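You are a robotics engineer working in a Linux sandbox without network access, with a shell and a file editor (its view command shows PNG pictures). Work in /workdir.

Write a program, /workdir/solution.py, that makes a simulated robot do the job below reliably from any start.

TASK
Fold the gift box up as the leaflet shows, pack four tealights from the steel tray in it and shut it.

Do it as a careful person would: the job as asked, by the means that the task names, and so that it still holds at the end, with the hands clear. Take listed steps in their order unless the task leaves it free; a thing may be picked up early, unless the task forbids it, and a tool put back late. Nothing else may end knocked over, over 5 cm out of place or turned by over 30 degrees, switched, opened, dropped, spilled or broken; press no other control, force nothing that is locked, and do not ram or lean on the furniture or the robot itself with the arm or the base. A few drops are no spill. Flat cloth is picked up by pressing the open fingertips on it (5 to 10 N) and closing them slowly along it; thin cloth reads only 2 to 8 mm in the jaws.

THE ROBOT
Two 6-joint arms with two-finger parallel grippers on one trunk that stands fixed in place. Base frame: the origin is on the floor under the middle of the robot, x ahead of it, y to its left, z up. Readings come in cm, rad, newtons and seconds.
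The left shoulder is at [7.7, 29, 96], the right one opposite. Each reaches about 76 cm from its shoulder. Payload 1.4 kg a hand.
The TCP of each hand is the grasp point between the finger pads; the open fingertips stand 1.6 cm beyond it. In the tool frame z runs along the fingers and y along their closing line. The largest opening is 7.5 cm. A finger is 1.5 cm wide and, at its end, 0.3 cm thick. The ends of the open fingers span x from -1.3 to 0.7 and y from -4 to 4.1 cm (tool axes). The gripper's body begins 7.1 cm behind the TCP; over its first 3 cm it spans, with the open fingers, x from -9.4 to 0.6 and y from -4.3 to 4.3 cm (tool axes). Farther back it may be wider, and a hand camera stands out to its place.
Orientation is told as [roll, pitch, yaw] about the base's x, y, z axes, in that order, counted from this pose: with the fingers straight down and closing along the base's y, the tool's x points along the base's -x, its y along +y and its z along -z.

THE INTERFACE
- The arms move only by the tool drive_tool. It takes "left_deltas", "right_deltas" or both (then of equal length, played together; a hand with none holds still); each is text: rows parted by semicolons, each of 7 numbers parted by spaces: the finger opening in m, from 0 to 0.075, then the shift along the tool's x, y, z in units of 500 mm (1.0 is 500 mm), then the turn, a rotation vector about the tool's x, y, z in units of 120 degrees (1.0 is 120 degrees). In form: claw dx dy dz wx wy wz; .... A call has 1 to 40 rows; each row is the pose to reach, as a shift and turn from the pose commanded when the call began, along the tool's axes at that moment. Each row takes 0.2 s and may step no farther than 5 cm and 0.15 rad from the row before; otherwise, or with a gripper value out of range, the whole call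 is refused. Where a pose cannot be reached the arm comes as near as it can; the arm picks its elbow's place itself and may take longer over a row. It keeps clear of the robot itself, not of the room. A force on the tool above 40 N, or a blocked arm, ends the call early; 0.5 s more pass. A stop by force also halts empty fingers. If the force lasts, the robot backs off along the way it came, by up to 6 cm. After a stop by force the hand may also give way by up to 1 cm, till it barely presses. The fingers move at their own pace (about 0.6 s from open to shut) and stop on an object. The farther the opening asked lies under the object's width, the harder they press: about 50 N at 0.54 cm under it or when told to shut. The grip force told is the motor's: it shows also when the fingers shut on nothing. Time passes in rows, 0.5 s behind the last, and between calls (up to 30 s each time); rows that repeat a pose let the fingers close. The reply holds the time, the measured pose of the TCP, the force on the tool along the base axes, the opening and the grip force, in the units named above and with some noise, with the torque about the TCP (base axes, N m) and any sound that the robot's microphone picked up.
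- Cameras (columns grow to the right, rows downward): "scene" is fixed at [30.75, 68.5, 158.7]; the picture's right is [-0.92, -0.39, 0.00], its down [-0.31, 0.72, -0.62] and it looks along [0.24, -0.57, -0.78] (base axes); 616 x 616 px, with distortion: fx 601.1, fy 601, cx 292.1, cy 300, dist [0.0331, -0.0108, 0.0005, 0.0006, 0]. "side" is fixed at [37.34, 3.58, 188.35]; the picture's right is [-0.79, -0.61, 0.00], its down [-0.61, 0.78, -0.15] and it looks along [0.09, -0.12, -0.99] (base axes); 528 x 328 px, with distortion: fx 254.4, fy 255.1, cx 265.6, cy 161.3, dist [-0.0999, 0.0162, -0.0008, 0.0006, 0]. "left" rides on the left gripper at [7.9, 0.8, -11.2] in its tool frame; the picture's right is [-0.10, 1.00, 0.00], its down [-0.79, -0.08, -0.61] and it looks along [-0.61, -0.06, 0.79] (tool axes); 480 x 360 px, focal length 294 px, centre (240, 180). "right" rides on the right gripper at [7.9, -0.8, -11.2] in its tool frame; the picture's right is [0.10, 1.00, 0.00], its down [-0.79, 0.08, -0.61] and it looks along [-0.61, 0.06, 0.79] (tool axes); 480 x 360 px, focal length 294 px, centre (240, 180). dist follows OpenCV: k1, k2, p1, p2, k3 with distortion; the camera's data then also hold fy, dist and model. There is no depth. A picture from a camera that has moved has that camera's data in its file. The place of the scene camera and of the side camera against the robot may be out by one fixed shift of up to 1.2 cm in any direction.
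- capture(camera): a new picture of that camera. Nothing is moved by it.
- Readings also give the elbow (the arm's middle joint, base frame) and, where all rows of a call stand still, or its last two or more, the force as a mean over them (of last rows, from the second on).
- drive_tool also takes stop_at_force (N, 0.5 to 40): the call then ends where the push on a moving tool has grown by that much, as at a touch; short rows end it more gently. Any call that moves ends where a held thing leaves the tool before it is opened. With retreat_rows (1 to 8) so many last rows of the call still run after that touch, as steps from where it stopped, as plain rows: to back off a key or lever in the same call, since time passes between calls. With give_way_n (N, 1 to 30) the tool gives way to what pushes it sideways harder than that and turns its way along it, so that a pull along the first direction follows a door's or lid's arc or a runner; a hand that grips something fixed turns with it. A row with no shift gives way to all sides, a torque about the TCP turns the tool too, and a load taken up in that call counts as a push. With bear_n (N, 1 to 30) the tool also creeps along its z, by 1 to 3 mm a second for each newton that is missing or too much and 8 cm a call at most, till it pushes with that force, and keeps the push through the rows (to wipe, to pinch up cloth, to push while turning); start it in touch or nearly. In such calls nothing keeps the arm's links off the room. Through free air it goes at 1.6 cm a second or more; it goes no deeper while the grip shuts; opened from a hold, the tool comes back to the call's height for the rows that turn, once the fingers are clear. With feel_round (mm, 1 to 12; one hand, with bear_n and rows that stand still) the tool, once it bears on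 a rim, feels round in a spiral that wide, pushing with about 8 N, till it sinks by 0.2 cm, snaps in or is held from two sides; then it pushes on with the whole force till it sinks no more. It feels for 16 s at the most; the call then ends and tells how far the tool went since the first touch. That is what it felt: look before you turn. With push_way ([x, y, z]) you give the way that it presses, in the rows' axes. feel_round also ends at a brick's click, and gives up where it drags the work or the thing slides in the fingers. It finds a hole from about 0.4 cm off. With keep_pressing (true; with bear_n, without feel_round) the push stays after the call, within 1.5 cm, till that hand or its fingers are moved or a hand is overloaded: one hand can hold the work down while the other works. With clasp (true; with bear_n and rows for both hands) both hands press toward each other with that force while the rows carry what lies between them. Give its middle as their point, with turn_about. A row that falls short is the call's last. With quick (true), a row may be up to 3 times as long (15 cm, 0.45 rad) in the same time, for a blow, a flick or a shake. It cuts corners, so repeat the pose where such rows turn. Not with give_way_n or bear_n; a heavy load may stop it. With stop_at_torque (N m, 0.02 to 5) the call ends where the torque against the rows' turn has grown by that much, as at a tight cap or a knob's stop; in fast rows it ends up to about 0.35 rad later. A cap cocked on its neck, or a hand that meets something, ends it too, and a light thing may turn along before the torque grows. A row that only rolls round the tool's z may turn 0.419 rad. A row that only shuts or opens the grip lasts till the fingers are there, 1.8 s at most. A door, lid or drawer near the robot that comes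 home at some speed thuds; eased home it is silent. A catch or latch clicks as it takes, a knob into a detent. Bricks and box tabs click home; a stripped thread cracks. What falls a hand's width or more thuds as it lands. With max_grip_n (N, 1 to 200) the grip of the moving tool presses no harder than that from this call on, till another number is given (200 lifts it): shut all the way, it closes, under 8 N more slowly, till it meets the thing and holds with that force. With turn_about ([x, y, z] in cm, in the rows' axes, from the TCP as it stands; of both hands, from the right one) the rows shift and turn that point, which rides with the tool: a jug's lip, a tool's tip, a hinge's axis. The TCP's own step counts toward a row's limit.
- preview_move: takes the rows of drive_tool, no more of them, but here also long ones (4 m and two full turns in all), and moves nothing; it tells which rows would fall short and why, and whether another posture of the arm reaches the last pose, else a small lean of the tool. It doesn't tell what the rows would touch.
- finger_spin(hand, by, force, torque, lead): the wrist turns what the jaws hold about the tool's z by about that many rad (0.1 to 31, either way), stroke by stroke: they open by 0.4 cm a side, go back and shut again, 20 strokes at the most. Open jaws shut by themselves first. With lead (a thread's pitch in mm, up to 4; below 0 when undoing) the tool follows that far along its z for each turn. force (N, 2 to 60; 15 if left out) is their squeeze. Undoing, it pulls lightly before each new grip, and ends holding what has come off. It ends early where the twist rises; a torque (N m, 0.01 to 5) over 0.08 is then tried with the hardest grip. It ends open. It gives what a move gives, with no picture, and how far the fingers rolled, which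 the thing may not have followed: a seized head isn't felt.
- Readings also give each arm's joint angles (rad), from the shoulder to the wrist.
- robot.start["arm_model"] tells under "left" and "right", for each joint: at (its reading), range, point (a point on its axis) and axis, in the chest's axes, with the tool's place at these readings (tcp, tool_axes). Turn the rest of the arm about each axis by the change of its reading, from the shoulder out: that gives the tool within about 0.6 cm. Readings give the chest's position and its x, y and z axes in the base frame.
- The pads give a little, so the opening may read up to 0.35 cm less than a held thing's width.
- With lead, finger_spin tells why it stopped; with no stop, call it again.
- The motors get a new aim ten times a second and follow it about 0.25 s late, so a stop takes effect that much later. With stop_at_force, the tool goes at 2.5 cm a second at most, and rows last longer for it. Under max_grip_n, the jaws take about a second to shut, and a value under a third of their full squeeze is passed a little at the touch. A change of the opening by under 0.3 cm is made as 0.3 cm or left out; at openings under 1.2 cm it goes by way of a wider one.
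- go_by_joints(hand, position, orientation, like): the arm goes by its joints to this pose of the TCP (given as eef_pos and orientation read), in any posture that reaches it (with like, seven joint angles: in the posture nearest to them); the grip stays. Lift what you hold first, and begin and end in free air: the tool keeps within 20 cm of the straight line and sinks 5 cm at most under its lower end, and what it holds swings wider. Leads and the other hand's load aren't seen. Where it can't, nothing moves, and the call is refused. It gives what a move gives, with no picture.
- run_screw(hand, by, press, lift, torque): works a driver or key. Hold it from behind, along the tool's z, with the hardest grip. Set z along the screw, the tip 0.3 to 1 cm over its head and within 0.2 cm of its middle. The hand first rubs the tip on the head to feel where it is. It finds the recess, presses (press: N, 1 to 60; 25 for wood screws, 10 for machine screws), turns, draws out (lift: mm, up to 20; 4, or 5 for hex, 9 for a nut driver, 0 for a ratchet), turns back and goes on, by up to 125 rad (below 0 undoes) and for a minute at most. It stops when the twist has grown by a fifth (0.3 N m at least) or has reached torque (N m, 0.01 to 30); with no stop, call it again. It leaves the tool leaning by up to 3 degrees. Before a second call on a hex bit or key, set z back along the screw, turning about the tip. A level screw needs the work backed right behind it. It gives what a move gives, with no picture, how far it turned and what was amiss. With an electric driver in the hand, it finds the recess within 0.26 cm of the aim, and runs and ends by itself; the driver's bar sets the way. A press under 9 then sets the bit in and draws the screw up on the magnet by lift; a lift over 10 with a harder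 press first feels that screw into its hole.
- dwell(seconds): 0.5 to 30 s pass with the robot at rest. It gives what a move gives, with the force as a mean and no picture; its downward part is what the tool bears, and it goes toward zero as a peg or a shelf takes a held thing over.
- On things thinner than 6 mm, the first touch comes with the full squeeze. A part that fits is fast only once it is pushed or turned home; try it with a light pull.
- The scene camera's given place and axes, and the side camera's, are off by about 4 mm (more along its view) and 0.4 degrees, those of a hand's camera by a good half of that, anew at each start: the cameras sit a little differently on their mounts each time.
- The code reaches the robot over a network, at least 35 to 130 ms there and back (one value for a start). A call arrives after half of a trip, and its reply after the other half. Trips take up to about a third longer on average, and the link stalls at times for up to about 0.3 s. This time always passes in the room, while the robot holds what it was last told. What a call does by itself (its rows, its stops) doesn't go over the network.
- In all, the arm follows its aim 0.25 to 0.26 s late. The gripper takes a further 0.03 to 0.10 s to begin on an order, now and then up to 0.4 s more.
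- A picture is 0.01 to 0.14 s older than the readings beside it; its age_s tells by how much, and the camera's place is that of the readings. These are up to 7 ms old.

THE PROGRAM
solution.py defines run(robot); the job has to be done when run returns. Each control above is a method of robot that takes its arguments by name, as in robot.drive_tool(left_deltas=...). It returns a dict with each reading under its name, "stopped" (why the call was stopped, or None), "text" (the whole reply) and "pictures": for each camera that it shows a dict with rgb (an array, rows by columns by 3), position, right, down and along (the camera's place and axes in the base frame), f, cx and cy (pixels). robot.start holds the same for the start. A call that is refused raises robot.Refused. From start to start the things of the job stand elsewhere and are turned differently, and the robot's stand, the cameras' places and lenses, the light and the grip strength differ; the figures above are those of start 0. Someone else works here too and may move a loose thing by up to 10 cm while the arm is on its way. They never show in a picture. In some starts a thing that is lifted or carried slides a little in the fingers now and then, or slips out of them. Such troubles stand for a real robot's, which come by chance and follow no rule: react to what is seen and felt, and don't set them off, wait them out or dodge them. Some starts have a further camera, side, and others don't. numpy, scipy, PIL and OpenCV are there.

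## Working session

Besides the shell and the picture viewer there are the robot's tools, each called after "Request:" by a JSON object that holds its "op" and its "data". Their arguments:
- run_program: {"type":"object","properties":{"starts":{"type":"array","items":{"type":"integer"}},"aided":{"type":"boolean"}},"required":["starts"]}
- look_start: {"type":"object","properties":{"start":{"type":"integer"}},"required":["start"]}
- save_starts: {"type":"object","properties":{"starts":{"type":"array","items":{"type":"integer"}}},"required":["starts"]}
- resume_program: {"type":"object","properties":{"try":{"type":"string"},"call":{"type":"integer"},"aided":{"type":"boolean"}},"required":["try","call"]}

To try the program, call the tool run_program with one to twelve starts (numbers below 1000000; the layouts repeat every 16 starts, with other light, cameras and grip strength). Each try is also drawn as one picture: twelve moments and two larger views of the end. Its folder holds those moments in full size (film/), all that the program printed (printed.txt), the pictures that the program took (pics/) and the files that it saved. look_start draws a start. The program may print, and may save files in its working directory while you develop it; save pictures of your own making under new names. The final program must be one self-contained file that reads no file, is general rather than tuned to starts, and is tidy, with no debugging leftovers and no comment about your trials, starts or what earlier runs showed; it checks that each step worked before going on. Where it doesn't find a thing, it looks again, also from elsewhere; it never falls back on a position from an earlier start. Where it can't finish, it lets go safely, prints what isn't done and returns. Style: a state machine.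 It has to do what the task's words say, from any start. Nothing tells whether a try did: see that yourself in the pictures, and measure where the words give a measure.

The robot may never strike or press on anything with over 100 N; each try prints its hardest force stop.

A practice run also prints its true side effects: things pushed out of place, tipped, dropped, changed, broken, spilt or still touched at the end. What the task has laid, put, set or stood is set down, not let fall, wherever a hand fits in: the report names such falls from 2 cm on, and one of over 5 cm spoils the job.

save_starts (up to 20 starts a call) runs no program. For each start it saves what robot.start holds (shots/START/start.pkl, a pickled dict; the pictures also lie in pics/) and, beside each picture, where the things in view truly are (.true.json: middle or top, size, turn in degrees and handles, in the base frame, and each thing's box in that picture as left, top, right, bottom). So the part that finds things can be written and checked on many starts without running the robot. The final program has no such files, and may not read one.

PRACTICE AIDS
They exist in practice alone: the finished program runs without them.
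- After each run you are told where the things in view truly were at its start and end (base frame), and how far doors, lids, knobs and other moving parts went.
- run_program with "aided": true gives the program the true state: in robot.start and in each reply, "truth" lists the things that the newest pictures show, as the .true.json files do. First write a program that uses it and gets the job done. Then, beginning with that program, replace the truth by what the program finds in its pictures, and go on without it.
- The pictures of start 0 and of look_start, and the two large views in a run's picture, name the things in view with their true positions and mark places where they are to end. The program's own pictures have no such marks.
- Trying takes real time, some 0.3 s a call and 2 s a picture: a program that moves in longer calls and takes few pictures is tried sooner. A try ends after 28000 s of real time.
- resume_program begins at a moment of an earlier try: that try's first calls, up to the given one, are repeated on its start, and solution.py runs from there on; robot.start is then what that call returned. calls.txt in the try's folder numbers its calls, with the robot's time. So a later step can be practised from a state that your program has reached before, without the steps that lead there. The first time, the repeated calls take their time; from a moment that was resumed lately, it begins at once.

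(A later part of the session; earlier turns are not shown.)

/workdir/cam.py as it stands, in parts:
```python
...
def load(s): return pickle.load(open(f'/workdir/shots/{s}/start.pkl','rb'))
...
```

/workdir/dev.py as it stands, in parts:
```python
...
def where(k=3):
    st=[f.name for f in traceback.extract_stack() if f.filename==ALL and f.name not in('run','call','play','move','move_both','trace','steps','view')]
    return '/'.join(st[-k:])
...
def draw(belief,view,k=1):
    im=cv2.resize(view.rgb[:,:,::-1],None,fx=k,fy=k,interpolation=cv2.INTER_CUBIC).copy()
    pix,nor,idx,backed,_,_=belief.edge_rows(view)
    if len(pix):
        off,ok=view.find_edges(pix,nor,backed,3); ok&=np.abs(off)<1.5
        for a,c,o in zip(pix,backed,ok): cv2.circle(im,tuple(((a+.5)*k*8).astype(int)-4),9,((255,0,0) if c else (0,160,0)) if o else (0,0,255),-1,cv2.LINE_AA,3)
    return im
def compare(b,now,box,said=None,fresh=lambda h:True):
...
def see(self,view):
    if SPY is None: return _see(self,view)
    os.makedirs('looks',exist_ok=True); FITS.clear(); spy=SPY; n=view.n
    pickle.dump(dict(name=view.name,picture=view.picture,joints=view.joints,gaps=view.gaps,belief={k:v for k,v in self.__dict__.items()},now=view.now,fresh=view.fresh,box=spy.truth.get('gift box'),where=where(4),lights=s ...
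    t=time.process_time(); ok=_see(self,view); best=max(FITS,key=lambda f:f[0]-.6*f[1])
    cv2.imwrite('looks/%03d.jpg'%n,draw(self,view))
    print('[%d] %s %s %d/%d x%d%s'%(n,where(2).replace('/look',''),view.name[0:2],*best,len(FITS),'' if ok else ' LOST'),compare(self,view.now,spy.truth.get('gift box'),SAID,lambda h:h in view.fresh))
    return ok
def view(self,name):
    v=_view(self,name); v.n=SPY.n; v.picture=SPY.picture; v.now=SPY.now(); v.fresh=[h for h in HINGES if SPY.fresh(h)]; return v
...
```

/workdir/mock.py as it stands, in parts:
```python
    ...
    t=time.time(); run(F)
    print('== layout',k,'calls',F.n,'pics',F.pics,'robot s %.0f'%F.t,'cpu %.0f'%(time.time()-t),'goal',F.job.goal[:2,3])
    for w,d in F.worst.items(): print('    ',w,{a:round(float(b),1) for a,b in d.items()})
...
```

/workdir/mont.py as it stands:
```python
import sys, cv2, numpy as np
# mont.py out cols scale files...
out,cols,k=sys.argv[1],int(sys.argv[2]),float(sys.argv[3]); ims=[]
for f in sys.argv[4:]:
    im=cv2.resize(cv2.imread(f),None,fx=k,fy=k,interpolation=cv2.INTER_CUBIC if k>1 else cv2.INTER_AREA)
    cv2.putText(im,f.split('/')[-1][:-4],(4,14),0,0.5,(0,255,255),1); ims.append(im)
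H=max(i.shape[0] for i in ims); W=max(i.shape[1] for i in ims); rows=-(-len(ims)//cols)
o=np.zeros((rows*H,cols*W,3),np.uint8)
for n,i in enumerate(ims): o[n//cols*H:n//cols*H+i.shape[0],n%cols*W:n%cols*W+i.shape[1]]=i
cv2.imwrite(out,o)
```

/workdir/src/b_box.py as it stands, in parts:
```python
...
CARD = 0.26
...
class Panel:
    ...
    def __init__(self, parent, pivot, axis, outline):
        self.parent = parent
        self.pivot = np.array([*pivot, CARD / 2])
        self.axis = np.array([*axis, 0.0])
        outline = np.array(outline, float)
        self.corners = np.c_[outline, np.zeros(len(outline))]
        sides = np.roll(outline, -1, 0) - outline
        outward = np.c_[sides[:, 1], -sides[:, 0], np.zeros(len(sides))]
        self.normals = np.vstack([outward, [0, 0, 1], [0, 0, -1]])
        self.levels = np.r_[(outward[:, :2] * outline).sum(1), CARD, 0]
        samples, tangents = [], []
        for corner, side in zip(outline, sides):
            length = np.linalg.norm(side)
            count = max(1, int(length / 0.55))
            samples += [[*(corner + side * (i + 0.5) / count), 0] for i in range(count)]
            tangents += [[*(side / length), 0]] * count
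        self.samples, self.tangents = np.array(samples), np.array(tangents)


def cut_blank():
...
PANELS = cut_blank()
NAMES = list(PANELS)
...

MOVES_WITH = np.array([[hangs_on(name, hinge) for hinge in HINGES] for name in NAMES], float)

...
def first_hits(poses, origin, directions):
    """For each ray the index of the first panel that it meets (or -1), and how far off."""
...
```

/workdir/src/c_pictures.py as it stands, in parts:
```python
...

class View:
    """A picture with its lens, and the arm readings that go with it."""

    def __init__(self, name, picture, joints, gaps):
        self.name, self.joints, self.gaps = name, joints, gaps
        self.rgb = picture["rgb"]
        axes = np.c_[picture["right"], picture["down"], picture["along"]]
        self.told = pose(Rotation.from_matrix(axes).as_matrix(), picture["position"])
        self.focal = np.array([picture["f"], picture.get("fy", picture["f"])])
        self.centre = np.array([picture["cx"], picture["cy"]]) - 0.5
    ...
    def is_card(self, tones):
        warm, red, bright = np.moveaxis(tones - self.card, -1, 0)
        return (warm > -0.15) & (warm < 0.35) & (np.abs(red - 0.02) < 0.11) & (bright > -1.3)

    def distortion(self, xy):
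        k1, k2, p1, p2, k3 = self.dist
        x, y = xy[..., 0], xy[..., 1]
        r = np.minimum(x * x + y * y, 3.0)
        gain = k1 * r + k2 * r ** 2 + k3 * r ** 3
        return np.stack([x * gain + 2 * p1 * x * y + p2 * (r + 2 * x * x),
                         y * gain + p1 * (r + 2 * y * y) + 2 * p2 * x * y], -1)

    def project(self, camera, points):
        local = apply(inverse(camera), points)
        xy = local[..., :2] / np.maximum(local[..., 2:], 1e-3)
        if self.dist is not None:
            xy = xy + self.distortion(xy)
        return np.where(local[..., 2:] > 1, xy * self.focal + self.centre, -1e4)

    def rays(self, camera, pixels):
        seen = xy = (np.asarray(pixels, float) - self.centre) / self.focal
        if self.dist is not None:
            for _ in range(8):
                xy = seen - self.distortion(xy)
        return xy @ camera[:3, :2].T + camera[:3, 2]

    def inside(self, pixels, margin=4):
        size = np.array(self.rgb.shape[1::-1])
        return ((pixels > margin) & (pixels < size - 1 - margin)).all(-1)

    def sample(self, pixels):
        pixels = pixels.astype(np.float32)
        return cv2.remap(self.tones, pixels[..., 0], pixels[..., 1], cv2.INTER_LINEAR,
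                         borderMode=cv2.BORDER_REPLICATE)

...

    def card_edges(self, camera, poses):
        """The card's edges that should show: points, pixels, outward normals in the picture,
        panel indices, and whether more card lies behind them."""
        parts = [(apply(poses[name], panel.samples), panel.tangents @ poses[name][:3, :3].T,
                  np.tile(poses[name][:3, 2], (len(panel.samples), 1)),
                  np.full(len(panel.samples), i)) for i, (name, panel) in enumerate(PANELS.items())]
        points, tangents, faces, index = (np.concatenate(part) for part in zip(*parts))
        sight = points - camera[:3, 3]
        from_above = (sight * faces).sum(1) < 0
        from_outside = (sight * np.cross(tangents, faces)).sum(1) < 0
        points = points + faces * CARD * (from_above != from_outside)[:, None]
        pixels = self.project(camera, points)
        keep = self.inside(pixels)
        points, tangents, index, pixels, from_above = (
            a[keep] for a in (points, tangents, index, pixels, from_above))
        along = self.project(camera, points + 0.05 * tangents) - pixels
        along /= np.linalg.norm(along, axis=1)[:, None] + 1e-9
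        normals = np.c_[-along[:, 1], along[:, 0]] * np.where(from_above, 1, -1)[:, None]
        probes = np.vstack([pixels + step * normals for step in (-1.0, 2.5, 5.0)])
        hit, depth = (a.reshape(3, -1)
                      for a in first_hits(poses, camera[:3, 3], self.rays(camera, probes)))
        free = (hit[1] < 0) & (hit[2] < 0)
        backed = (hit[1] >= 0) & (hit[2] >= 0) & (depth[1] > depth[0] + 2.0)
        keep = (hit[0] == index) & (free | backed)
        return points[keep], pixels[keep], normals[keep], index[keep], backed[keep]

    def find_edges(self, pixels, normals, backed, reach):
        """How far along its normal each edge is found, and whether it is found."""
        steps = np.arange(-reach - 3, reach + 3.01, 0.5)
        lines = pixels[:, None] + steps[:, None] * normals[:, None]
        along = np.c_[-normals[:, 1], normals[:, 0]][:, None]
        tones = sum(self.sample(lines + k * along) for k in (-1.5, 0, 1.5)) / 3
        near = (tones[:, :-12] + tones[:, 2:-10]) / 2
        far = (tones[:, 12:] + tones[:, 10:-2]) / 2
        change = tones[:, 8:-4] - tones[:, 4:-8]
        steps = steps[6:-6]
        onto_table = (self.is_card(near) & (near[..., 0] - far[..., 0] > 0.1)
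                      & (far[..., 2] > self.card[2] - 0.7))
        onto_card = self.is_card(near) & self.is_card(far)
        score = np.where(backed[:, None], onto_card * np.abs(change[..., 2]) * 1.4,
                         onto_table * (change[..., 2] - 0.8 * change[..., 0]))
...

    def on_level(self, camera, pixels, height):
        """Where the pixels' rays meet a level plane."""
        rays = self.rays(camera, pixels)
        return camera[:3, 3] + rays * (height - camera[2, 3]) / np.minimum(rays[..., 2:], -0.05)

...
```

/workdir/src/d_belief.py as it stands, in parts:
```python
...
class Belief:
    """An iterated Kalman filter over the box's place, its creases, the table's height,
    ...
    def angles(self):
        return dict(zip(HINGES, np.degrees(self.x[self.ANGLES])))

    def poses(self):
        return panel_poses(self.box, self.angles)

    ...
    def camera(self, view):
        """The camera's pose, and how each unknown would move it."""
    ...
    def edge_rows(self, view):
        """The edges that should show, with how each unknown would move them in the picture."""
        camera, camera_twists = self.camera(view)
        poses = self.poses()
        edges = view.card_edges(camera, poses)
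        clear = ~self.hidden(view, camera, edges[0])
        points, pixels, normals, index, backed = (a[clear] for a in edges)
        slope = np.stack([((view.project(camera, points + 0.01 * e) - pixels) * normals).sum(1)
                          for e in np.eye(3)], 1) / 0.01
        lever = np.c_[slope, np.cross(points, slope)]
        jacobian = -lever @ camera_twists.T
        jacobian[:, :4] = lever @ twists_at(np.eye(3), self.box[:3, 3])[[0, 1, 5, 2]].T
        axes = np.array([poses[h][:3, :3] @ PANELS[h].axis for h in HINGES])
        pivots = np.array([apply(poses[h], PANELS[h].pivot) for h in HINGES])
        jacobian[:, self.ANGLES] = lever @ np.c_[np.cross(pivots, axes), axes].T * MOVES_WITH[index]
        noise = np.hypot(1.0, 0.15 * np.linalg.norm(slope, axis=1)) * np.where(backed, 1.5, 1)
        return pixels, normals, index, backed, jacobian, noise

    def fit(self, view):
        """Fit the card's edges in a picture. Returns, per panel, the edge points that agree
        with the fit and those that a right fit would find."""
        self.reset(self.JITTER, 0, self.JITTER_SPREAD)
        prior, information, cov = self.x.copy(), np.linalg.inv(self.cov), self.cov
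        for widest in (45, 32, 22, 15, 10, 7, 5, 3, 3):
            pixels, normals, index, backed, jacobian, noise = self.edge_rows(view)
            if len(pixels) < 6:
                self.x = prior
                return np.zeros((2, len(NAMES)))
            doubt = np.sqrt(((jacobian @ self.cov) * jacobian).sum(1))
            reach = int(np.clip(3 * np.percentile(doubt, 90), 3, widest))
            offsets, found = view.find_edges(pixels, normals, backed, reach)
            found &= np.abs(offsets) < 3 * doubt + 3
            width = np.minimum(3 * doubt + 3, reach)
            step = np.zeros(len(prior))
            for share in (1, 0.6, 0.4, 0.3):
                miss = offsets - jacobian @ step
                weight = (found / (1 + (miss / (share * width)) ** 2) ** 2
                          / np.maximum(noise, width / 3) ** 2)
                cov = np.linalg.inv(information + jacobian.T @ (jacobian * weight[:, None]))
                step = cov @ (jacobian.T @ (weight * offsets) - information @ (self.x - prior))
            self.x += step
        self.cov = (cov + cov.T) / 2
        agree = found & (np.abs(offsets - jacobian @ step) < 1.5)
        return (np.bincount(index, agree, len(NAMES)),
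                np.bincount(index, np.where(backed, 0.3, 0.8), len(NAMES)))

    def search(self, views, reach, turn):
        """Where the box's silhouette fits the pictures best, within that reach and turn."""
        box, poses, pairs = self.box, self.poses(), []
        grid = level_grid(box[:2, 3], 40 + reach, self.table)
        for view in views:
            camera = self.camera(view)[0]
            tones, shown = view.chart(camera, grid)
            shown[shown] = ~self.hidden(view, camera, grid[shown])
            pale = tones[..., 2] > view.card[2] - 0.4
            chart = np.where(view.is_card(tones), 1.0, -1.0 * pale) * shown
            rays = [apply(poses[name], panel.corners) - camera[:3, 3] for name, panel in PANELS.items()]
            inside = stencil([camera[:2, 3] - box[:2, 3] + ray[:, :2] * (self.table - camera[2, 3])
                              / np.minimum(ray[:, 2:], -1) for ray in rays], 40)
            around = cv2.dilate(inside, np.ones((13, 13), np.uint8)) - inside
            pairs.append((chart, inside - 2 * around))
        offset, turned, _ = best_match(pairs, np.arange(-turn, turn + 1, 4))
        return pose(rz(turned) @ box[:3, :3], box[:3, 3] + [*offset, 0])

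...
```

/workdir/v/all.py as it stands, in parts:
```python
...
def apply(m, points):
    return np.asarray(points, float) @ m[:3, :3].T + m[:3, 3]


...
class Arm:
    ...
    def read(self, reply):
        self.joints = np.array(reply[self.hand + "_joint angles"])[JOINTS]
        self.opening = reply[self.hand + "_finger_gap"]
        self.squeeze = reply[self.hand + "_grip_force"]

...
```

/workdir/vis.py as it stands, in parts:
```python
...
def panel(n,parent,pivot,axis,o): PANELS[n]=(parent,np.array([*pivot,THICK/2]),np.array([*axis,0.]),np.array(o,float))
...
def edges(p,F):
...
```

```bash
cd /workdir; f(){ sed -n "/^\[$2\]/,/^\[$3\]/p" runs/064_start$1/trace.txt | grep -v settle | sed 's/ [a-z_]*\// /' | cut -c1-100; }; echo 2; f 2 31 69; echo 4; f 4 66 94
```

```text
2
[31] 32 press_down l 9.3,-0.1,-0.0 err -0.4,-0.1,-0.2 g7.5 N0 |  | 32.5 18.7 6
[32] 35 pinch l 9.2,-0.2,0.0 err -0.0,-0.2,-0.1 g7.2 N15 |  | 32.5 18.7 6
[33] 38 pinch l 8.3,-0.0,1.3 err -0.5,-0.0,-0.4 g6.7 N11 | s+=37 | 32.5 18.7 6
[34] 42 release l 9.2,0.0,8.4 err 0.0,0.0,-0.1 g7.5 N0 | s+=15 | 32.5 18.7 6
[36] 43 press_down l 9.2,0.1,0.9 err -0.6,0.1,-0.1 g7.5 N0 | s+=11 | 32.7 18.7 6
[38] 46 press_down l 9.9,-0.1,-0.1 err 0.1,-0.1,-0.2 g7.5 N0 | s+=2 | 33.3 18.5 7 tilt 2
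[39] 48 pinch l 9.8,-0.2,-0.1 err 0.3,-0.2,-0.3 g5.9 N6 | s+=-0 | 33.3 18.5 7
[40] 51 pinch l 8.8,-0.1,0.4 err -0.5,-0.1,-0.6 g4.5 N0 | s+=8 | 33.3 18.5 7
[41] 53 pinch l 8.2,-0.0,0.9 err -0.5,-0.0,-0.9 g4.0 N0 |  | 33.4 18.5 7
[42] 57 release l 9.9,-0.1,8.4 err 0.7,-0.1,-0.1 g7.3 N0 |  | 33.2 18.5 7
[44] 58 press_down l 9.6,0.1,0.9 err -0.3,0.1,-0.1 g7.3 N0 |  | 33.2 18.5 7
[47] 62 press_down l 9.6,-0.0,-0.2 err -0.3,-0.0,-0.3 g7.3 N0 | bk=1 s+=4 | 33.2 18.5 7 tilt 4
[48] 64 pinch l 10.0,-0.2,-0.3 err 0.6,-0.2,-0.5 g5.6 N6 | bk=0 s+=-0 | 33.1 18.5 7
[49] 67 release l 9.1,0.2,8.5 err -0.0,0.2,-0.0 g7.5 N0 | s+=8 | 32.9 18.5 7
[51] 69 press_down l 9.4,0.2,0.8 err -0.5,0.2,-0.2 g7.5 N0 |  | 32.9 18.5 7
[55] 73 press_down l 9.4,-0.1,-0.3 err -0.5,-0.1,-0.5 g7.5 N0 |  | 32.9 18.5 7
[56] 75 pinch l 9.2,-0.2,-0.4 err -0.0,-0.2,-0.5 g7.1 N15 |  | 32.9 18.5 7
[57] 78 pinch l 8.6,-0.1,0.3 err -0.5,-0.1,-0.7 g6.9 N10 | s+=30 | 32.9 18.5 7
[58] 79 pinch l 8.0,0.1,1.1 err -0.5,0.1,-0.7 g6.0 N8 | s+=55 | 32.9 18.5 7
[59] 80 pinch l 8.1,-0.1,1.2 err -0.3,-0.1,-0.8 g5.3 N7 | s+=52 | 32.5 18.5 6
[60] 84 release l 9.9,-0.2,8.4 err 0.7,-0.2,-0.1 g7.3 N0 | s+=24 | 32.0 18.5 6
[62] 87 press_down l 9.5,0.5,1.1 err -0.3,0.5,0.1 g7.3 N0 | s+=15 | 32.1 18.5 6 tilt 1
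[64] 90 press_down l 9.8,0.1,-0.3 err -0.0,0.1,-0.4 g7.3 N1 | s+=2 | 32.3 18.3 5 tilt 2
[65] 92 pinch l 9.8,-0.1,-0.3 err 0.4,-0.1,-0.4 g5.7 N6 | s+=-0 | 32.4 18.3 5
[66] 95 pinch l 9.0,0.0,0.2 err -0.2,0.0,-0.8 g4.5 N0 | s+=10 | 32.4 18.3 5
[67] 97 pinch l 8.4,0.1,0.8 err -0.2,0.1,-1.0 g4.1 N0 |  | 32.4 18.3 5
[68] 98 pinch l 8.2,0.2,0.8 err -0.4,0.2,-1.2 g3.6 N0 |  | 32.4 18.3 5
[69] 102 release l 9.8,-0.1,8.4 err 0.7,-0.1,-0.1 g7.5 N0 |  | 32.0 18.2 5
4
[66] 104 press_down l -8.8,-0.5,0.8 err 0.3,-0.5,-0.2 g7.5 N0 |  | 32.6 12.9 -170
[69] 107 press_down l -8.8,0.1,-0.3 err 0.3,0.1,-0.4 g7.5 N0 |  | 32.6 12.9 -170
[70] 110 pinch l -8.2,0.1,-0.3 err 0.3,0.1,-0.5 g5.6 N7 | s-=50 | 32.7 13.0 -170
[71] 113 release l -9.0,-0.2,8.2 err 0.2,-0.2,-0.3 g7.5 N0 | s-=38 | 32.6 13.0 -170
[73] 116 press_down l -8.3,-0.4,0.8 err 0.4,-0.4,-0.2 g7.5 N0 |  | 32.6 13.0 -170
[77] 120 press_down l -8.6,0.0,-0.3 err 0.2,0.0,-0.4 g7.5 N0 |  | 32.6 13.0 -170
[78] 122 pinch l -7.9,0.0,-0.3 err 0.4,0.1,-0.5 g5.7 N5 | s-=49 | 32.7 13.0 -170
[79] 124 pinch l -7.0,0.0,0.1 err 0.9,0.0,-0.7 g4.3 N2 | s-=77 | 32.8 13.0 -170
[80] 126 pinch l -6.2,-0.1,0.3 err 1.0,-0.1,-0.9 g3.2 N0 | s-=100 | 32.8 13.0 -170
[81] 127 pinch l -6.0,-0.2,0.1 err -0.2,-0.2,-0.5 g1.7 N7 | s-=124 | 32.8 13.0 -170
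[82] 129 pinch l -6.1,-0.2,-0.0 err -0.6,-0.2,-0.5 g1.2 N6 | s-=115 | 32.4 12.9 -170
[83] 133 release l -10.2,0.2,8.6 err -1.0,0.2,0.1 g7.5 N0 | s-=61 | 32.2 12.9 -170
[85] 136 press_down l -7.0,-0.5,0.8 err 0.4,-0.5,-0.2 g7.5 N0 |  | 32.2 12.9 -170
[88] 140 press_down l -7.3,0.2,-0.3 err 0.1,0.2,-0.4 g7.5 N0 |  | 32.2 12.9 -170
[89] 141 flatten l -6.9,0.3,0.2 err 0.1,0.3,-0.4 g6.7 N0 |  | 32.3 12.9 -170
[90] 143 flatten l -6.2,0.1,0.7 err 0.2,0.1,-0.4 g5.7 N0 | s-=84 | 32.3 12.9 -170
[91] 145 flatten l -5.3,-0.1,0.8 err 0.2,-0.1,-0.5 g4.4 N0 | s-=107 | 32.3 12.9 -170
[92] 146 flatten l -4.9,-0.0,0.6 err 0.1,-0.0,-0.5 g3.2 N0 | s-=124 | 32.3 12.8 -170
[93] 148 flatten l -4.8,-0.1,0.4 err -0.3,-0.1,-0.4 g2.3 N5 | be-=-5 fe-=-5 s-=137 | 32.3 12.8 -170
[94] 152 release l -9.6,-0.0,8.4 err -0.4,-0.0,-0.1 g7.5 N0 | be-=-1 fe-=-1 s-=71 | 32.1 12.8 -170
```

```bash
cd /workdir; python3 - <<'E'
import pickle,cv2,numpy as np
ims=[]
for f in ('0/looks/109','2/looks/107','4/looks/106','14/looks/175','2/looks/136','4/looks/154'):
    d=pickle.load(open('runs/064_start%s.pkl'%f,'rb')); im=d['picture']['rgb'][:260,100:380,::-1]
    ims.append(cv2.resize(im,None,fx=2.2,fy=2.2,interpolation=cv2.INTER_CUBIC))
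cv2.imwrite('v/m.png',np.vstack([np.hstack(ims[:3]),np.hstack(ims[3:])]))
E
```

```text
(no output)
```

View /workdir/v/m.png

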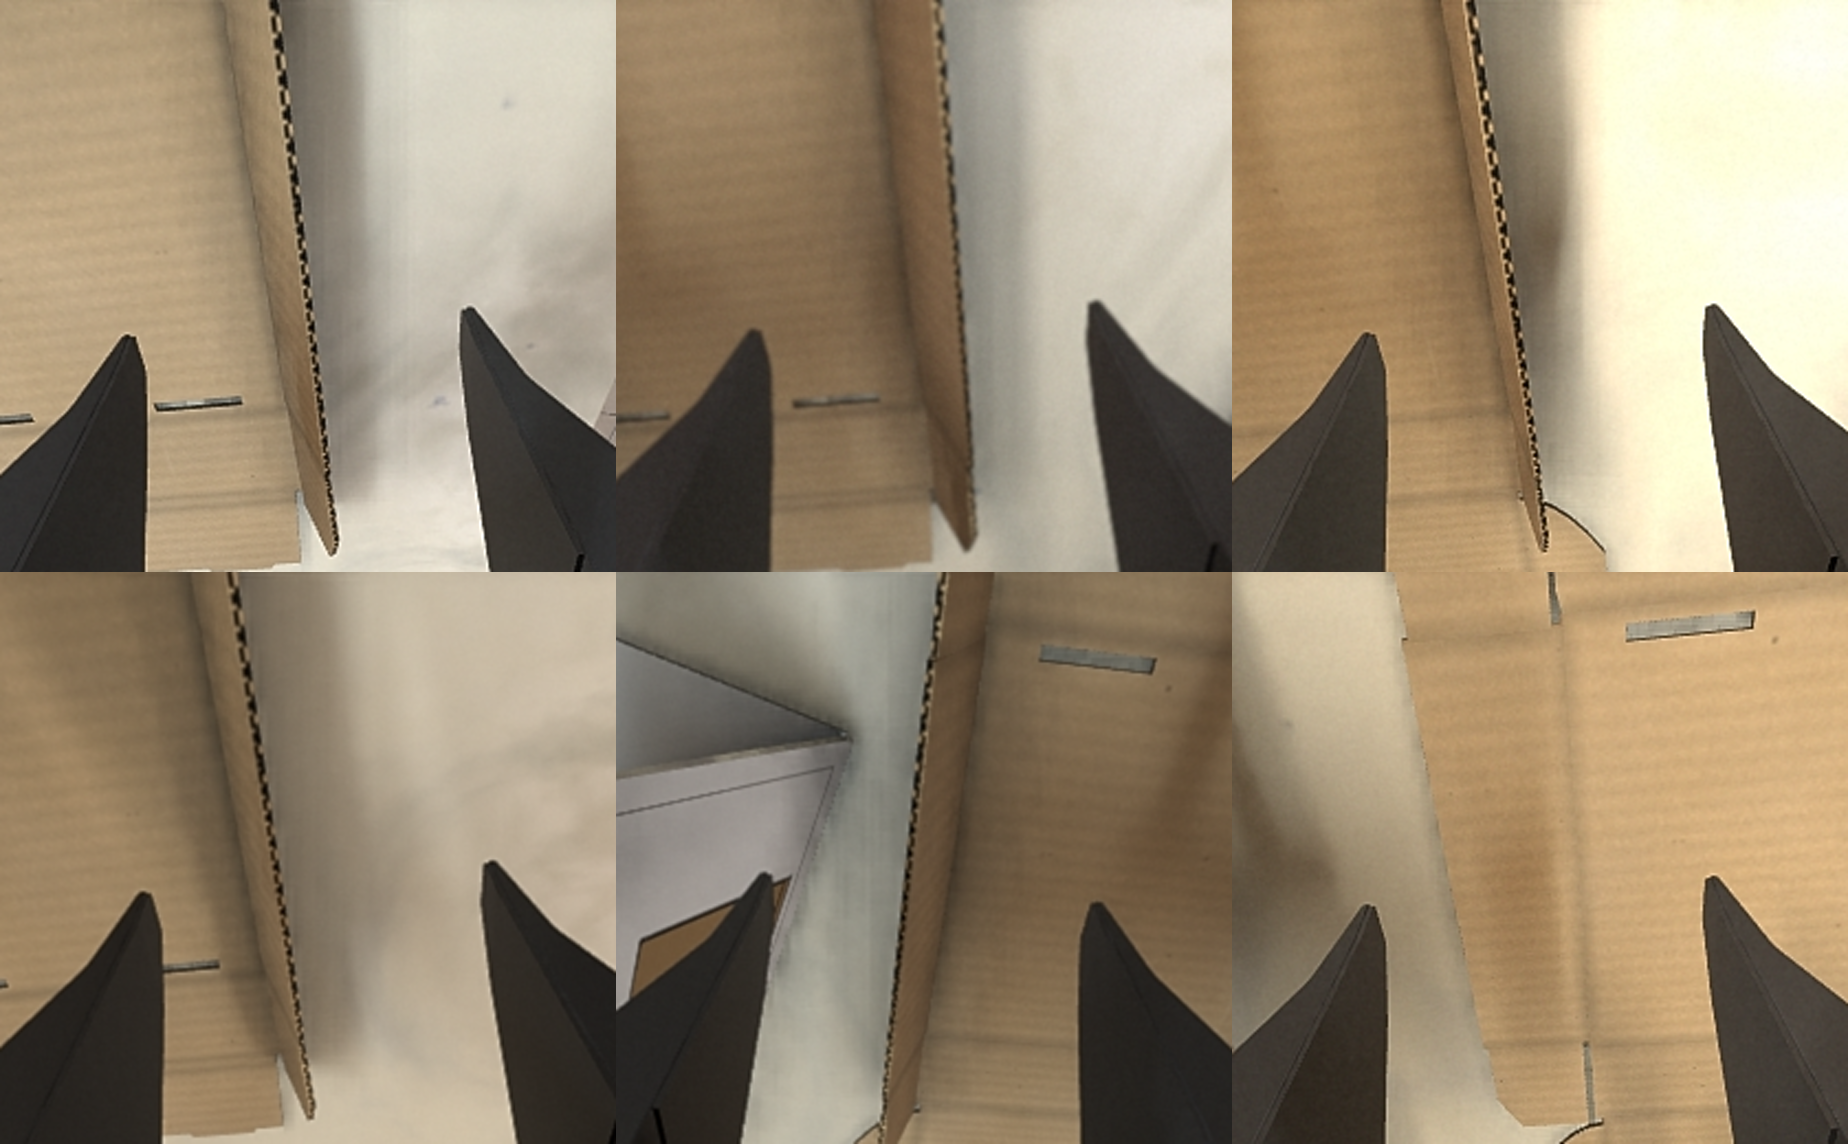

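```bash
cd /workdir; python3 - <<'E'
p='src/b_box.py'; s=open(p).read()
s=s.replace("""        self.samples, self.tangents = np.array(samples), np.array(tangents)
""","""        self.samples, self.tangents = np.array(samples), np.array(tangents)
        self.on_crease = (np.abs(np.cross(self.samples - self.pivot, self.axis)[:, 2]) < 1e-6) & bool(parent)
""")
s=s.replace("""MOVES_WITH = np""","""PARENTS = np.array([NAMES.index(panel.parent or "floor") for panel in PANELS.values()])
MOVES_WITH = np""")
open(p,'w').write(s)

p='src/c_pictures.py'; s=open(p).read()
a=s.index("    def card_edges("); b=s.index("    def on_level(")
s=s[:a]+'''    def card_edges(self, camera, poses):
        """The card's edges and creases that should show: points, pixels, outward normals in the
        picture, panel indices, kinds, and pixels per cm."""
        parts = [(apply(poses[name], panel.samples), panel.tangents @ poses[name][:3, :3].T,
                  np.tile(poses[name][:3, 2], (len(panel.samples), 1)), panel.on_crease,
                  np.full(len(panel.samples), i)) for i, (name, panel) in enumerate(PANELS.items())]
        parts = [np.concatenate(part) for part in zip(*parts)]
        shown = self.inside(self.project(camera, parts[0]), 6)
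        points, tangents, faces, creased, index = (part[shown] for part in parts)
        sight, outward = points - camera[:3, 3], np.cross(tangents, faces)
        scales = self.focal[0] / (sight @ camera[:3, 2])
        facing = -(sight * outward).sum(1) / np.linalg.norm(np.cross(sight, tangents), axis=1)
        from_above = (sight * faces).sum(1) < 0
        cut = ~creased & (facing * CARD * scales > 1.6)
        height = np.select([cut, creased & from_above], [0.5, 1], from_above != (facing > 0))
        points = points + faces * CARD * height[:, None]
        pixels = self.project(camera, points)
        along = self.project(camera, points + 0.05 * tangents) - pixels
        along /= np.linalg.norm(along, axis=1)[:, None] + 1e-9
        normals = np.c_[-along[:, 1], along[:, 0]] * np.where(from_above, 1, -1)[:, None]
        steps = np.array([np.where(cut, 0, np.where(creased, -0.3 * scales, -1)),
                          np.full(len(cut), 2.5), np.full(len(cut), 5.0)])
        probes = (pixels + steps[..., None] * normals).reshape(-1, 2)
        hit, depth = (a.reshape(3, -1) for a in first_hits(poses, camera[:3, 3], self.rays(camera, probes)))
        kinds = np.select([
            (hit[0] != index) | (depth[0] < self.focal[0] / scales - 1.5),
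            cut & (hit[1] != PARENTS[index]) & ((hit[2] < 0) | (depth[2] > depth[0] + 0.6) | (hit[2] == index)),
            (hit[1] < 0) & (hit[2] < 0),
            (hit[1] >= 0) & (hit[2] >= 0) & (depth[1] > depth[0] + 2),
            creased & from_above & (hit[2] == PARENTS[index]) & (scales > 6)],
            [-1, CUT, FREE, BACKED, CREASE], -1)
        keep = kinds >= 0
        keep[keep] = ~self.is_finger(self.sample((pixels - 3 * normals)[None, keep])[0]) if keep.any() else []
        return [a[keep] for a in (points, pixels, normals, index, kinds, scales)]

    def find_edges(self, pixels, normals, kinds, scales, reach):
        """How far along its normal each edge is found, and whether it is found."""
        steps = np.arange(-reach - 12, reach + 12.01, 0.5)
        lines = pixels[:, None] + steps[:, None] * normals[:, None]
        along = (np.c_[-normals[:, 1], normals[:, 0]] * np.clip(0.15 * scales, 0.75, 3)[:, None])[:, None]
        tones = sum(self.sample(lines + k * along) for k in (-2, -1, 0, 1, 2)) / 5
        rows, middle = np.arange(len(pixels))[:, None], np.arange(24, len(steps) - 24)

        def at(offset):
            return tones[rows, middle + np.round(2 * np.reshape(offset, (-1, 1))).astype(int)]

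        near, far, change = (at(-3) + at(-2)) / 2, (at(3) + at(2)) / 2, at(1) - at(-1)
        onto_table = (self.is_card(near) & (near[..., 0] - far[..., 0] > 0.1)
                      & (far[..., 2] > self.card[2] - 0.7))
        width = np.clip(np.where(kinds == CUT, 0.27, 0.45) * scales, 2.5, 12)
        before, after = at(-width), at(width)
        dip = (np.minimum(before, after) - (at(-width / 3) + at(0) + at(width / 3)) / 3)[..., 2]
        score = np.choose(kinds[:, None], [
            onto_table * (np.maximum(change[..., 2], -0.5 * change[..., 2]) + 0.5 * (near - far)[..., 0]
                          - 0.3 * change[..., 0]),
            (self.is_card(near) & self.is_card(far)) * np.abs(change[..., 2]) * 1.4,
            (self.is_card(before) | self.is_card(after)) * dip * 0.7,
            (self.is_card(before) & self.is_card(after) & (dip < 0.3)) * dip * 3])
        steps = steps[middle]
        best = np.argmax(score * (1 - 0.4 * (steps / reach) ** 2), 1)
        peak = np.clip(best, 1, len(steps) - 2)
        a, b, c = (score[rows[:, 0], peak + k] for k in (-1, 0, 1))
        fine = np.clip(0.5 * (c - a) / np.maximum(2 * b - a - c, 1e-6), -0.5, 0.5)
        return steps[peak] + 0.5 * fine, (best == peak) & (b > 0.1)

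'''+s[b:]
s=s.replace('''    def distortion(self''','''    def is_finger(self, tones):
        return (tones[..., 2] < self.card[2] - 0.55) & (tones[..., 0] < self.card[0] - 0.27)

    def distortion(self''')
s=s.replace('''class View:
''','''# Kinds of edges: card before the table, card before card, the dark cut face, and a crease.
FREE, BACKED, CUT, CREASE = range(4)


class View:
''')
open(p,'w').write(s)

p='src/d_belief.py'; s=open(p).read()
a=s.index("        points, pixels, normals, index, backed = (a[clear]"); b=s.index("    def search(")
t=s[a:b]
t=t.replace("index, backed = (a[clear]","index, kinds, scales = (a[clear]")
t=t.replace("""        noise = np.hypot(1.0, 0.15 * np.linalg.norm(slope, axis=1)) * np.where(backed, 1.5, 1)
        return pixels, normals, index, backed, jacobian, noise""","""        noise = np.hypot(1.0, 0.15 * scales) * np.choose(kinds, (1, 1.5, 1, 1.5))
        return (pixels, normals, kinds, scales), index, jacobian, noise""")
t=t.replace("pixels, normals, index, backed, jacobian, noise = self.edge_rows(view)\n            if len(pixels) < 6:","edges, index, jacobian, noise = self.edge_rows(view)\n            if len(index) < 6:")
t=t.replace("(45, 32, 22, 15, 10, 7, 5, 3, 3)","(45, 32, 22, 15, 10, 7, 5, 4)").replace("90), 3, widest","90), 4, widest")
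t=t.replace("view.find_edges(pixels, normals, backed, reach)","view.find_edges(*edges, reach)")
t=t.replace("< 1.5)\n","< 0.6 * noise + 0.6)\n")
t=t.replace("np.where(backed, 0.3, 0.8)","np.choose(edges[2], (0.85, 0.35, 0.85, 0.5))")
s=s[:a]+t+s[b:]
open(p,'w').write(s)

s=open('dev.py').read()
a=s.index("    pix,nor,idx,backed"); b=s.index("    return im")
s=s[:a]+'''    e,idx,_,noise=belief.edge_rows(view)
    if len(idx):
        off,ok=view.find_edges(*e,4); ok&=np.abs(off)<0.6*noise+0.6
        for a,c,o in zip(e[0],e[2],ok): cv2.circle(im,tuple(((a+.5)*k*8).astype(int)-4),9,[(0,160,0),(255,0,0),(0,255,255),(255,255,0)][c] if o else (0,0,255),-1,cv2.LINE_AA,3)
'''+s[b:]
open('dev.py','w').write(s)
E
cat > t_see.py <<'E'
"""Replay saved looks: t_see.py [-d] files"""
import dev; from dev import *
def load(f):
    d=pickle.load(open(f,'rb')); b=Belief(d['belief']['chains']); b.__dict__.update(d['belief']); return d,b,View(d['name'],d['picture'],d['joints'],d['gaps'])
if __name__=='__main__':
    files=[a for a in sys.argv[1:] if a[0]!='-']; bad=0; errs=[]; t0=time.process_time(); nf=0
    for f in files:
        d,b,v=load(f); dev.FITS.clear(); before=b.angles; G=list(b.guesses[0]); ok=b.see(v); best=max(dev.FITS,key=lambda f:f[0]-.6*f[1]); nf+=len(dev.FITS)
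        line=compare(b,d['now'],d['box'],{h:(a if h not in G else 999) for h,a in before.items()},lambda h:h in d['fresh'])
        errs+=[b.angles[h]-d['now'][h] for h in G if h in d['fresh'] and h not in('rim','inner')]
        flag='*' in line or not ok; bad+=flag
        tag=f.split('start')[1].replace('/looks/','_')[:-4]
        if flag or '-a' in sys.argv: print(f[5:8],tag,d['where'].split('/')[-2],d['name'][:2],'%d/%d x%d'%(*best,len(dev.FITS)),'' if ok else 'LOST',line)
        if '-d' in sys.argv: cv2.imwrite('v/see_%s.png'%tag,draw(b,v))
    print(len(files),'looks',bad,'flagged; angle rms %.1f'%np.sqrt(np.mean(np.square(errs or [0]))),'fits',nf,'cpu %.0f'%(time.process_time()-t0))
E
python3 t_see.py -a -d runs/064_start0/looks/{037,054,086,109}.pkl runs/064_start2/looks/{035,061,107}.pkl runs/064_start4/looks/{034,042,106,141}.pkl runs/064_start14/looks/173.pkl; python3 mont.py v/m.png 4 1.0 v/see_*.png
```

```text
064 0_037 fold_up le 141/132 x1  box 0.7 -0.3 1 z0.3 |
064 0_054 fold_up le 135/126 x1  box 0.9 -0.6 -0 z0.5 | s+=19~2(19)
064 0_086 fold_up le 129/126 x1  box 0.8 -0.6 -1 z0.5 | s+=64~1(62)
064 0_109 fold_up le 121/124 x1  box 0.9 -0.7 -0 z0.5 | s+=72~1(71)
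064 2_035 fold_up le 145/123 x1  box 0.5 0.3 1 z-0.1 | s+=13~3(15)
064 2_061 fold_up le 133/106 x1  box 0.6 0.1 0 z-0.1 | s+=22~2(24)
064 2_107 fold_up le 102/120 x14  box 0.4 0.1 0 z-0.4 | s+=69~1(69)
064 4_034 fold_up le 217/154 x1  box 0.4 -0.4 0 z0.2 | s-=9~3(13)
064 4_042 fold_up le 215/154 x1  box 0.4 -0.4 0 z0.1 | s-=14~3(19)
064 4_106 fold_up le 185/149 x1  box 0.5 -0.4 0 z0.1 | s-=76~1(77)
064 4_141 fold_up le 152/122 x1  box 0.9 -0.6 -0 z0.1 |
064 14_173 fold_up le 123/129 x1  box -2.0 -0.3 0 z0.4 | s+=71~1(72)
12 looks 0 flagged; angle rms 2.4 fits 25 cpu 4
```

View /workdir/v/m.png

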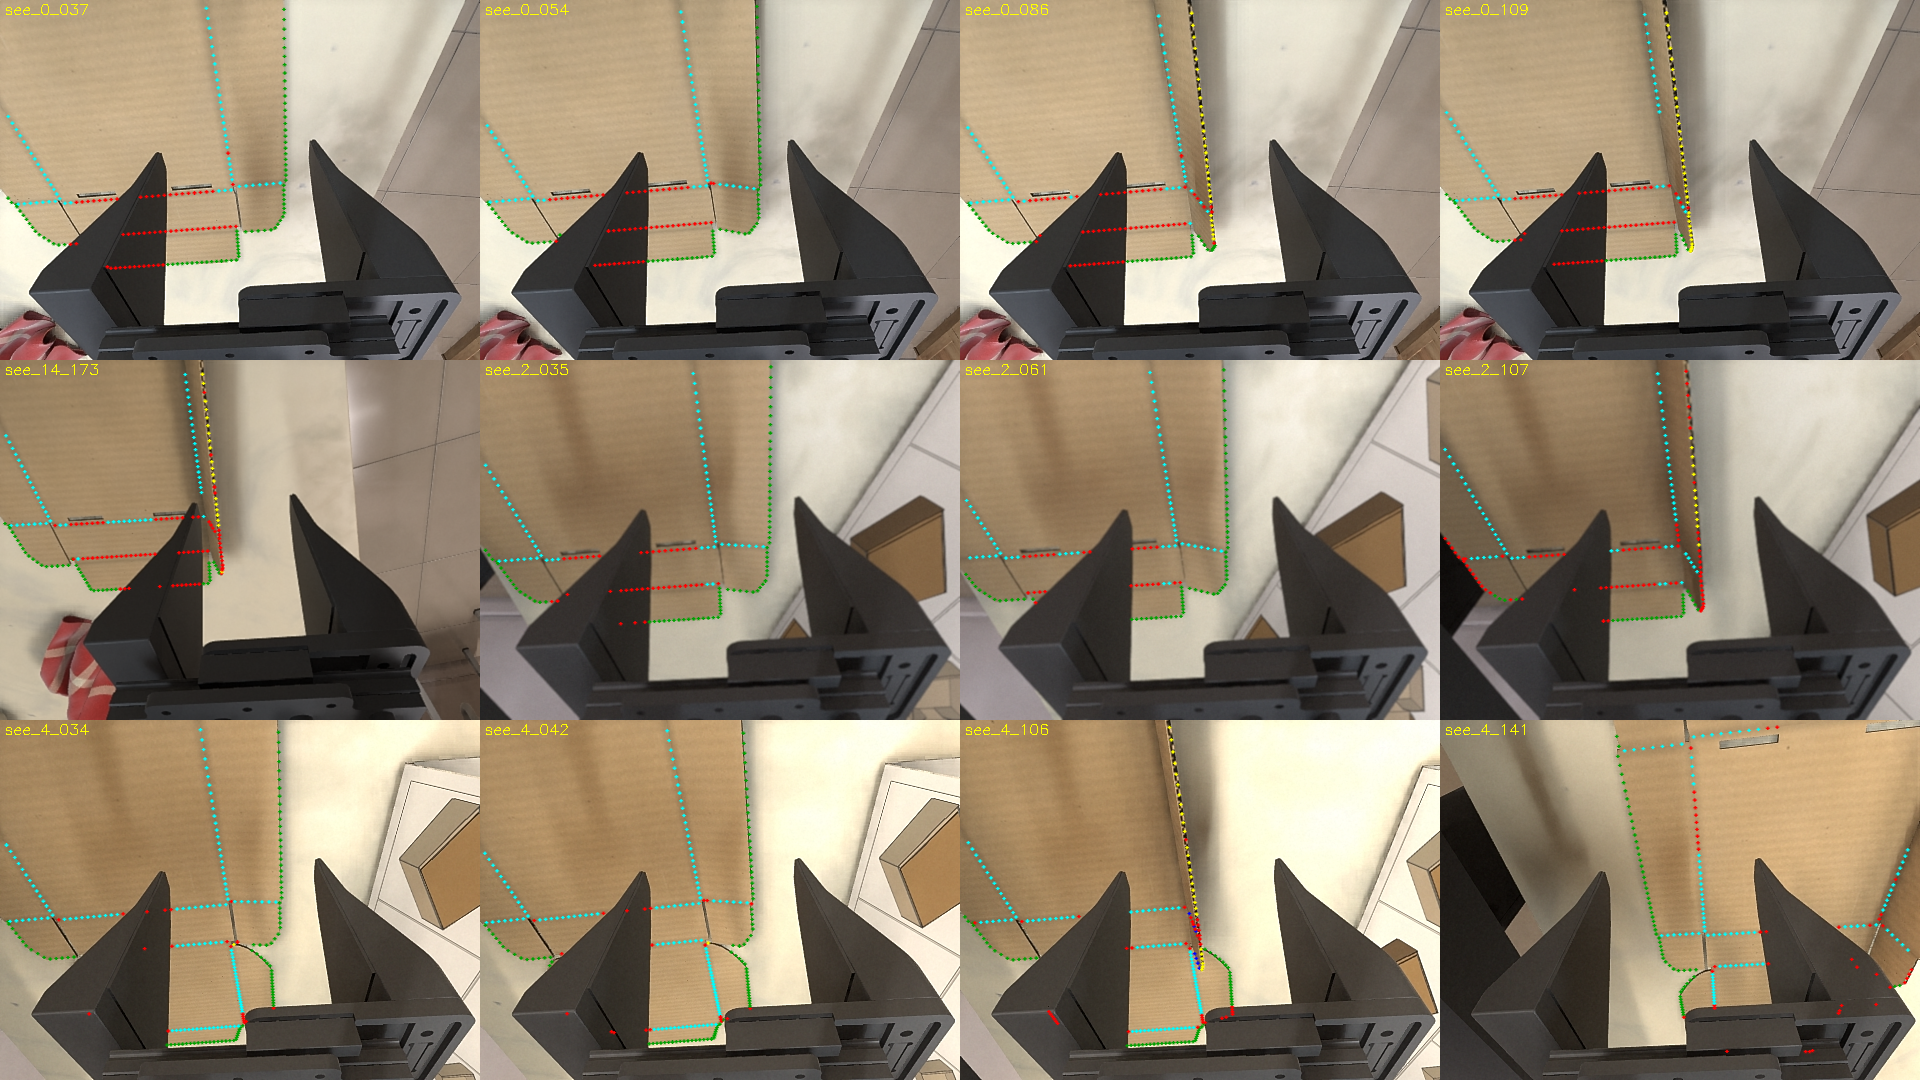

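```bash
cd /workdir; python3 - <<'E'
p='src/c_pictures.py'; s=open(p).read()
s=s.replace("""        return (tones[..., 2] < self.card[2] - 0.55) & (tones[..., 0] < self.card[0] - 0.27)
""","""        warm, _, bright = np.moveaxis(tones - self.card, -1, 0)
        return (bright < -0.55) & (warm < -0.15)
""")
s=s.replace("creased & from_above & (hit[2] == PARENTS[index]) & (scales > 6)]","creased & from_above & (hit[2] == PARENTS[index]) & (scales > 6) & ~np.isin(index, TWIN_CREASES)]")
s=s.replace("FREE, BACKED, CUT, CREASE = range(4)\n","FREE, BACKED, CUT, CREASE = range(4)\nTWIN_CREASES = [NAMES.index(\"rim\"), NAMES.index(\"inner\")]  # too close together to be told apart\n")
open(p,'w').write(s)
E
rm v/see_*; (python3 t_see.py runs/064_start{0,2,5}/looks/[0-9]*.pkl > v/a.txt & python3 t_see.py runs/064_start{4,8,14}/looks/[0-9]*.pkl > v/b.txt; wait); cat v/a.txt v/b.txt | cut -c1-160
```

```text
064 0_004 survey si 0/179 x2 LOST box -1.2 -0.1 0 z0.2 |
064 0_113 carry le 126/151 x2  box 0.2 -1.1 1 z0.4 | s+=85~1(71)* be+=-6~3(-1)
064 0_117 survey sc 269/289 x1  box 0.7 -0.4 -0 z0.5 | s+=86~1(71)* be+=-5~4(-1)
064 0_118 survey si 0/151 x2 LOST box -0.2 -0.6 2 z0.5 | s+=86~1(71)* be+=-9~1(-1)*
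064 0_119 survey le 240/232 x1  box -0.1 -0.7 2 z0.7 | s+=85~1(71)* be+=-9~1(-1)*
064 0_120 survey ri 167/149 x1  box -0.2 -0.7 2 z0.6 | s+=85~1(71)* be+=-9~1(-1)*
064 0_124 carry le 129/150 x1  box 0.1 -0.9 2 z0.4 | s+=85~1(71)* be+=-9~1(-1)*
064 0_128 survey sc 275/287 x1  box 0.7 -0.5 -0 z0.6 | s+=85~1(71)* be+=-9~1(-1)*
064 0_129 survey si 0/149 x2 LOST box -0.2 -0.7 2 z0.6 | s+=85~1(71)* be+=-10~1(-1)*
064 0_130 survey le 251/230 x1  box 0.0 -0.6 2 z0.8 | s+=85~1(71)* be+=-10~1(-1)*
064 0_131 survey ri 167/150 x1  box -0.0 -0.7 2 z0.7 | s+=85~1(71)* be+=-9~1(-1)*
064 0_135 carry le 129/150 x1  box 0.2 -0.8 2 z0.5 | s+=84~1(71)* be+=-10~1(-1)*
064 2_111 carry le 99/103 x2  box 1.0 0.1 -0 z-0.4 | s+=90~1(69)*
064 2_121 carry le 134/109 x1  box 1.3 -0.2 0 z-0.7 | s+=91~1(69)*
064 2_124 fold_up ri 179/135 x1  box 1.6 -0.2 0 z-0.8 | s+=76~2(69)*
59 looks 15 flagged; angle rms 1.8 fits 72 cpu 13
064 14_175 fold_up le 58/76 x2  box -3.3 -0.1 0 z0.5 | s+=85~1(72)*
064 14_179 carry le 68/89 x2  box -3.2 0.1 -0 z0.5 | s+=85~1(72)*
62 looks 2 flagged; angle rms 1.7 fits 66 cpu 9
```

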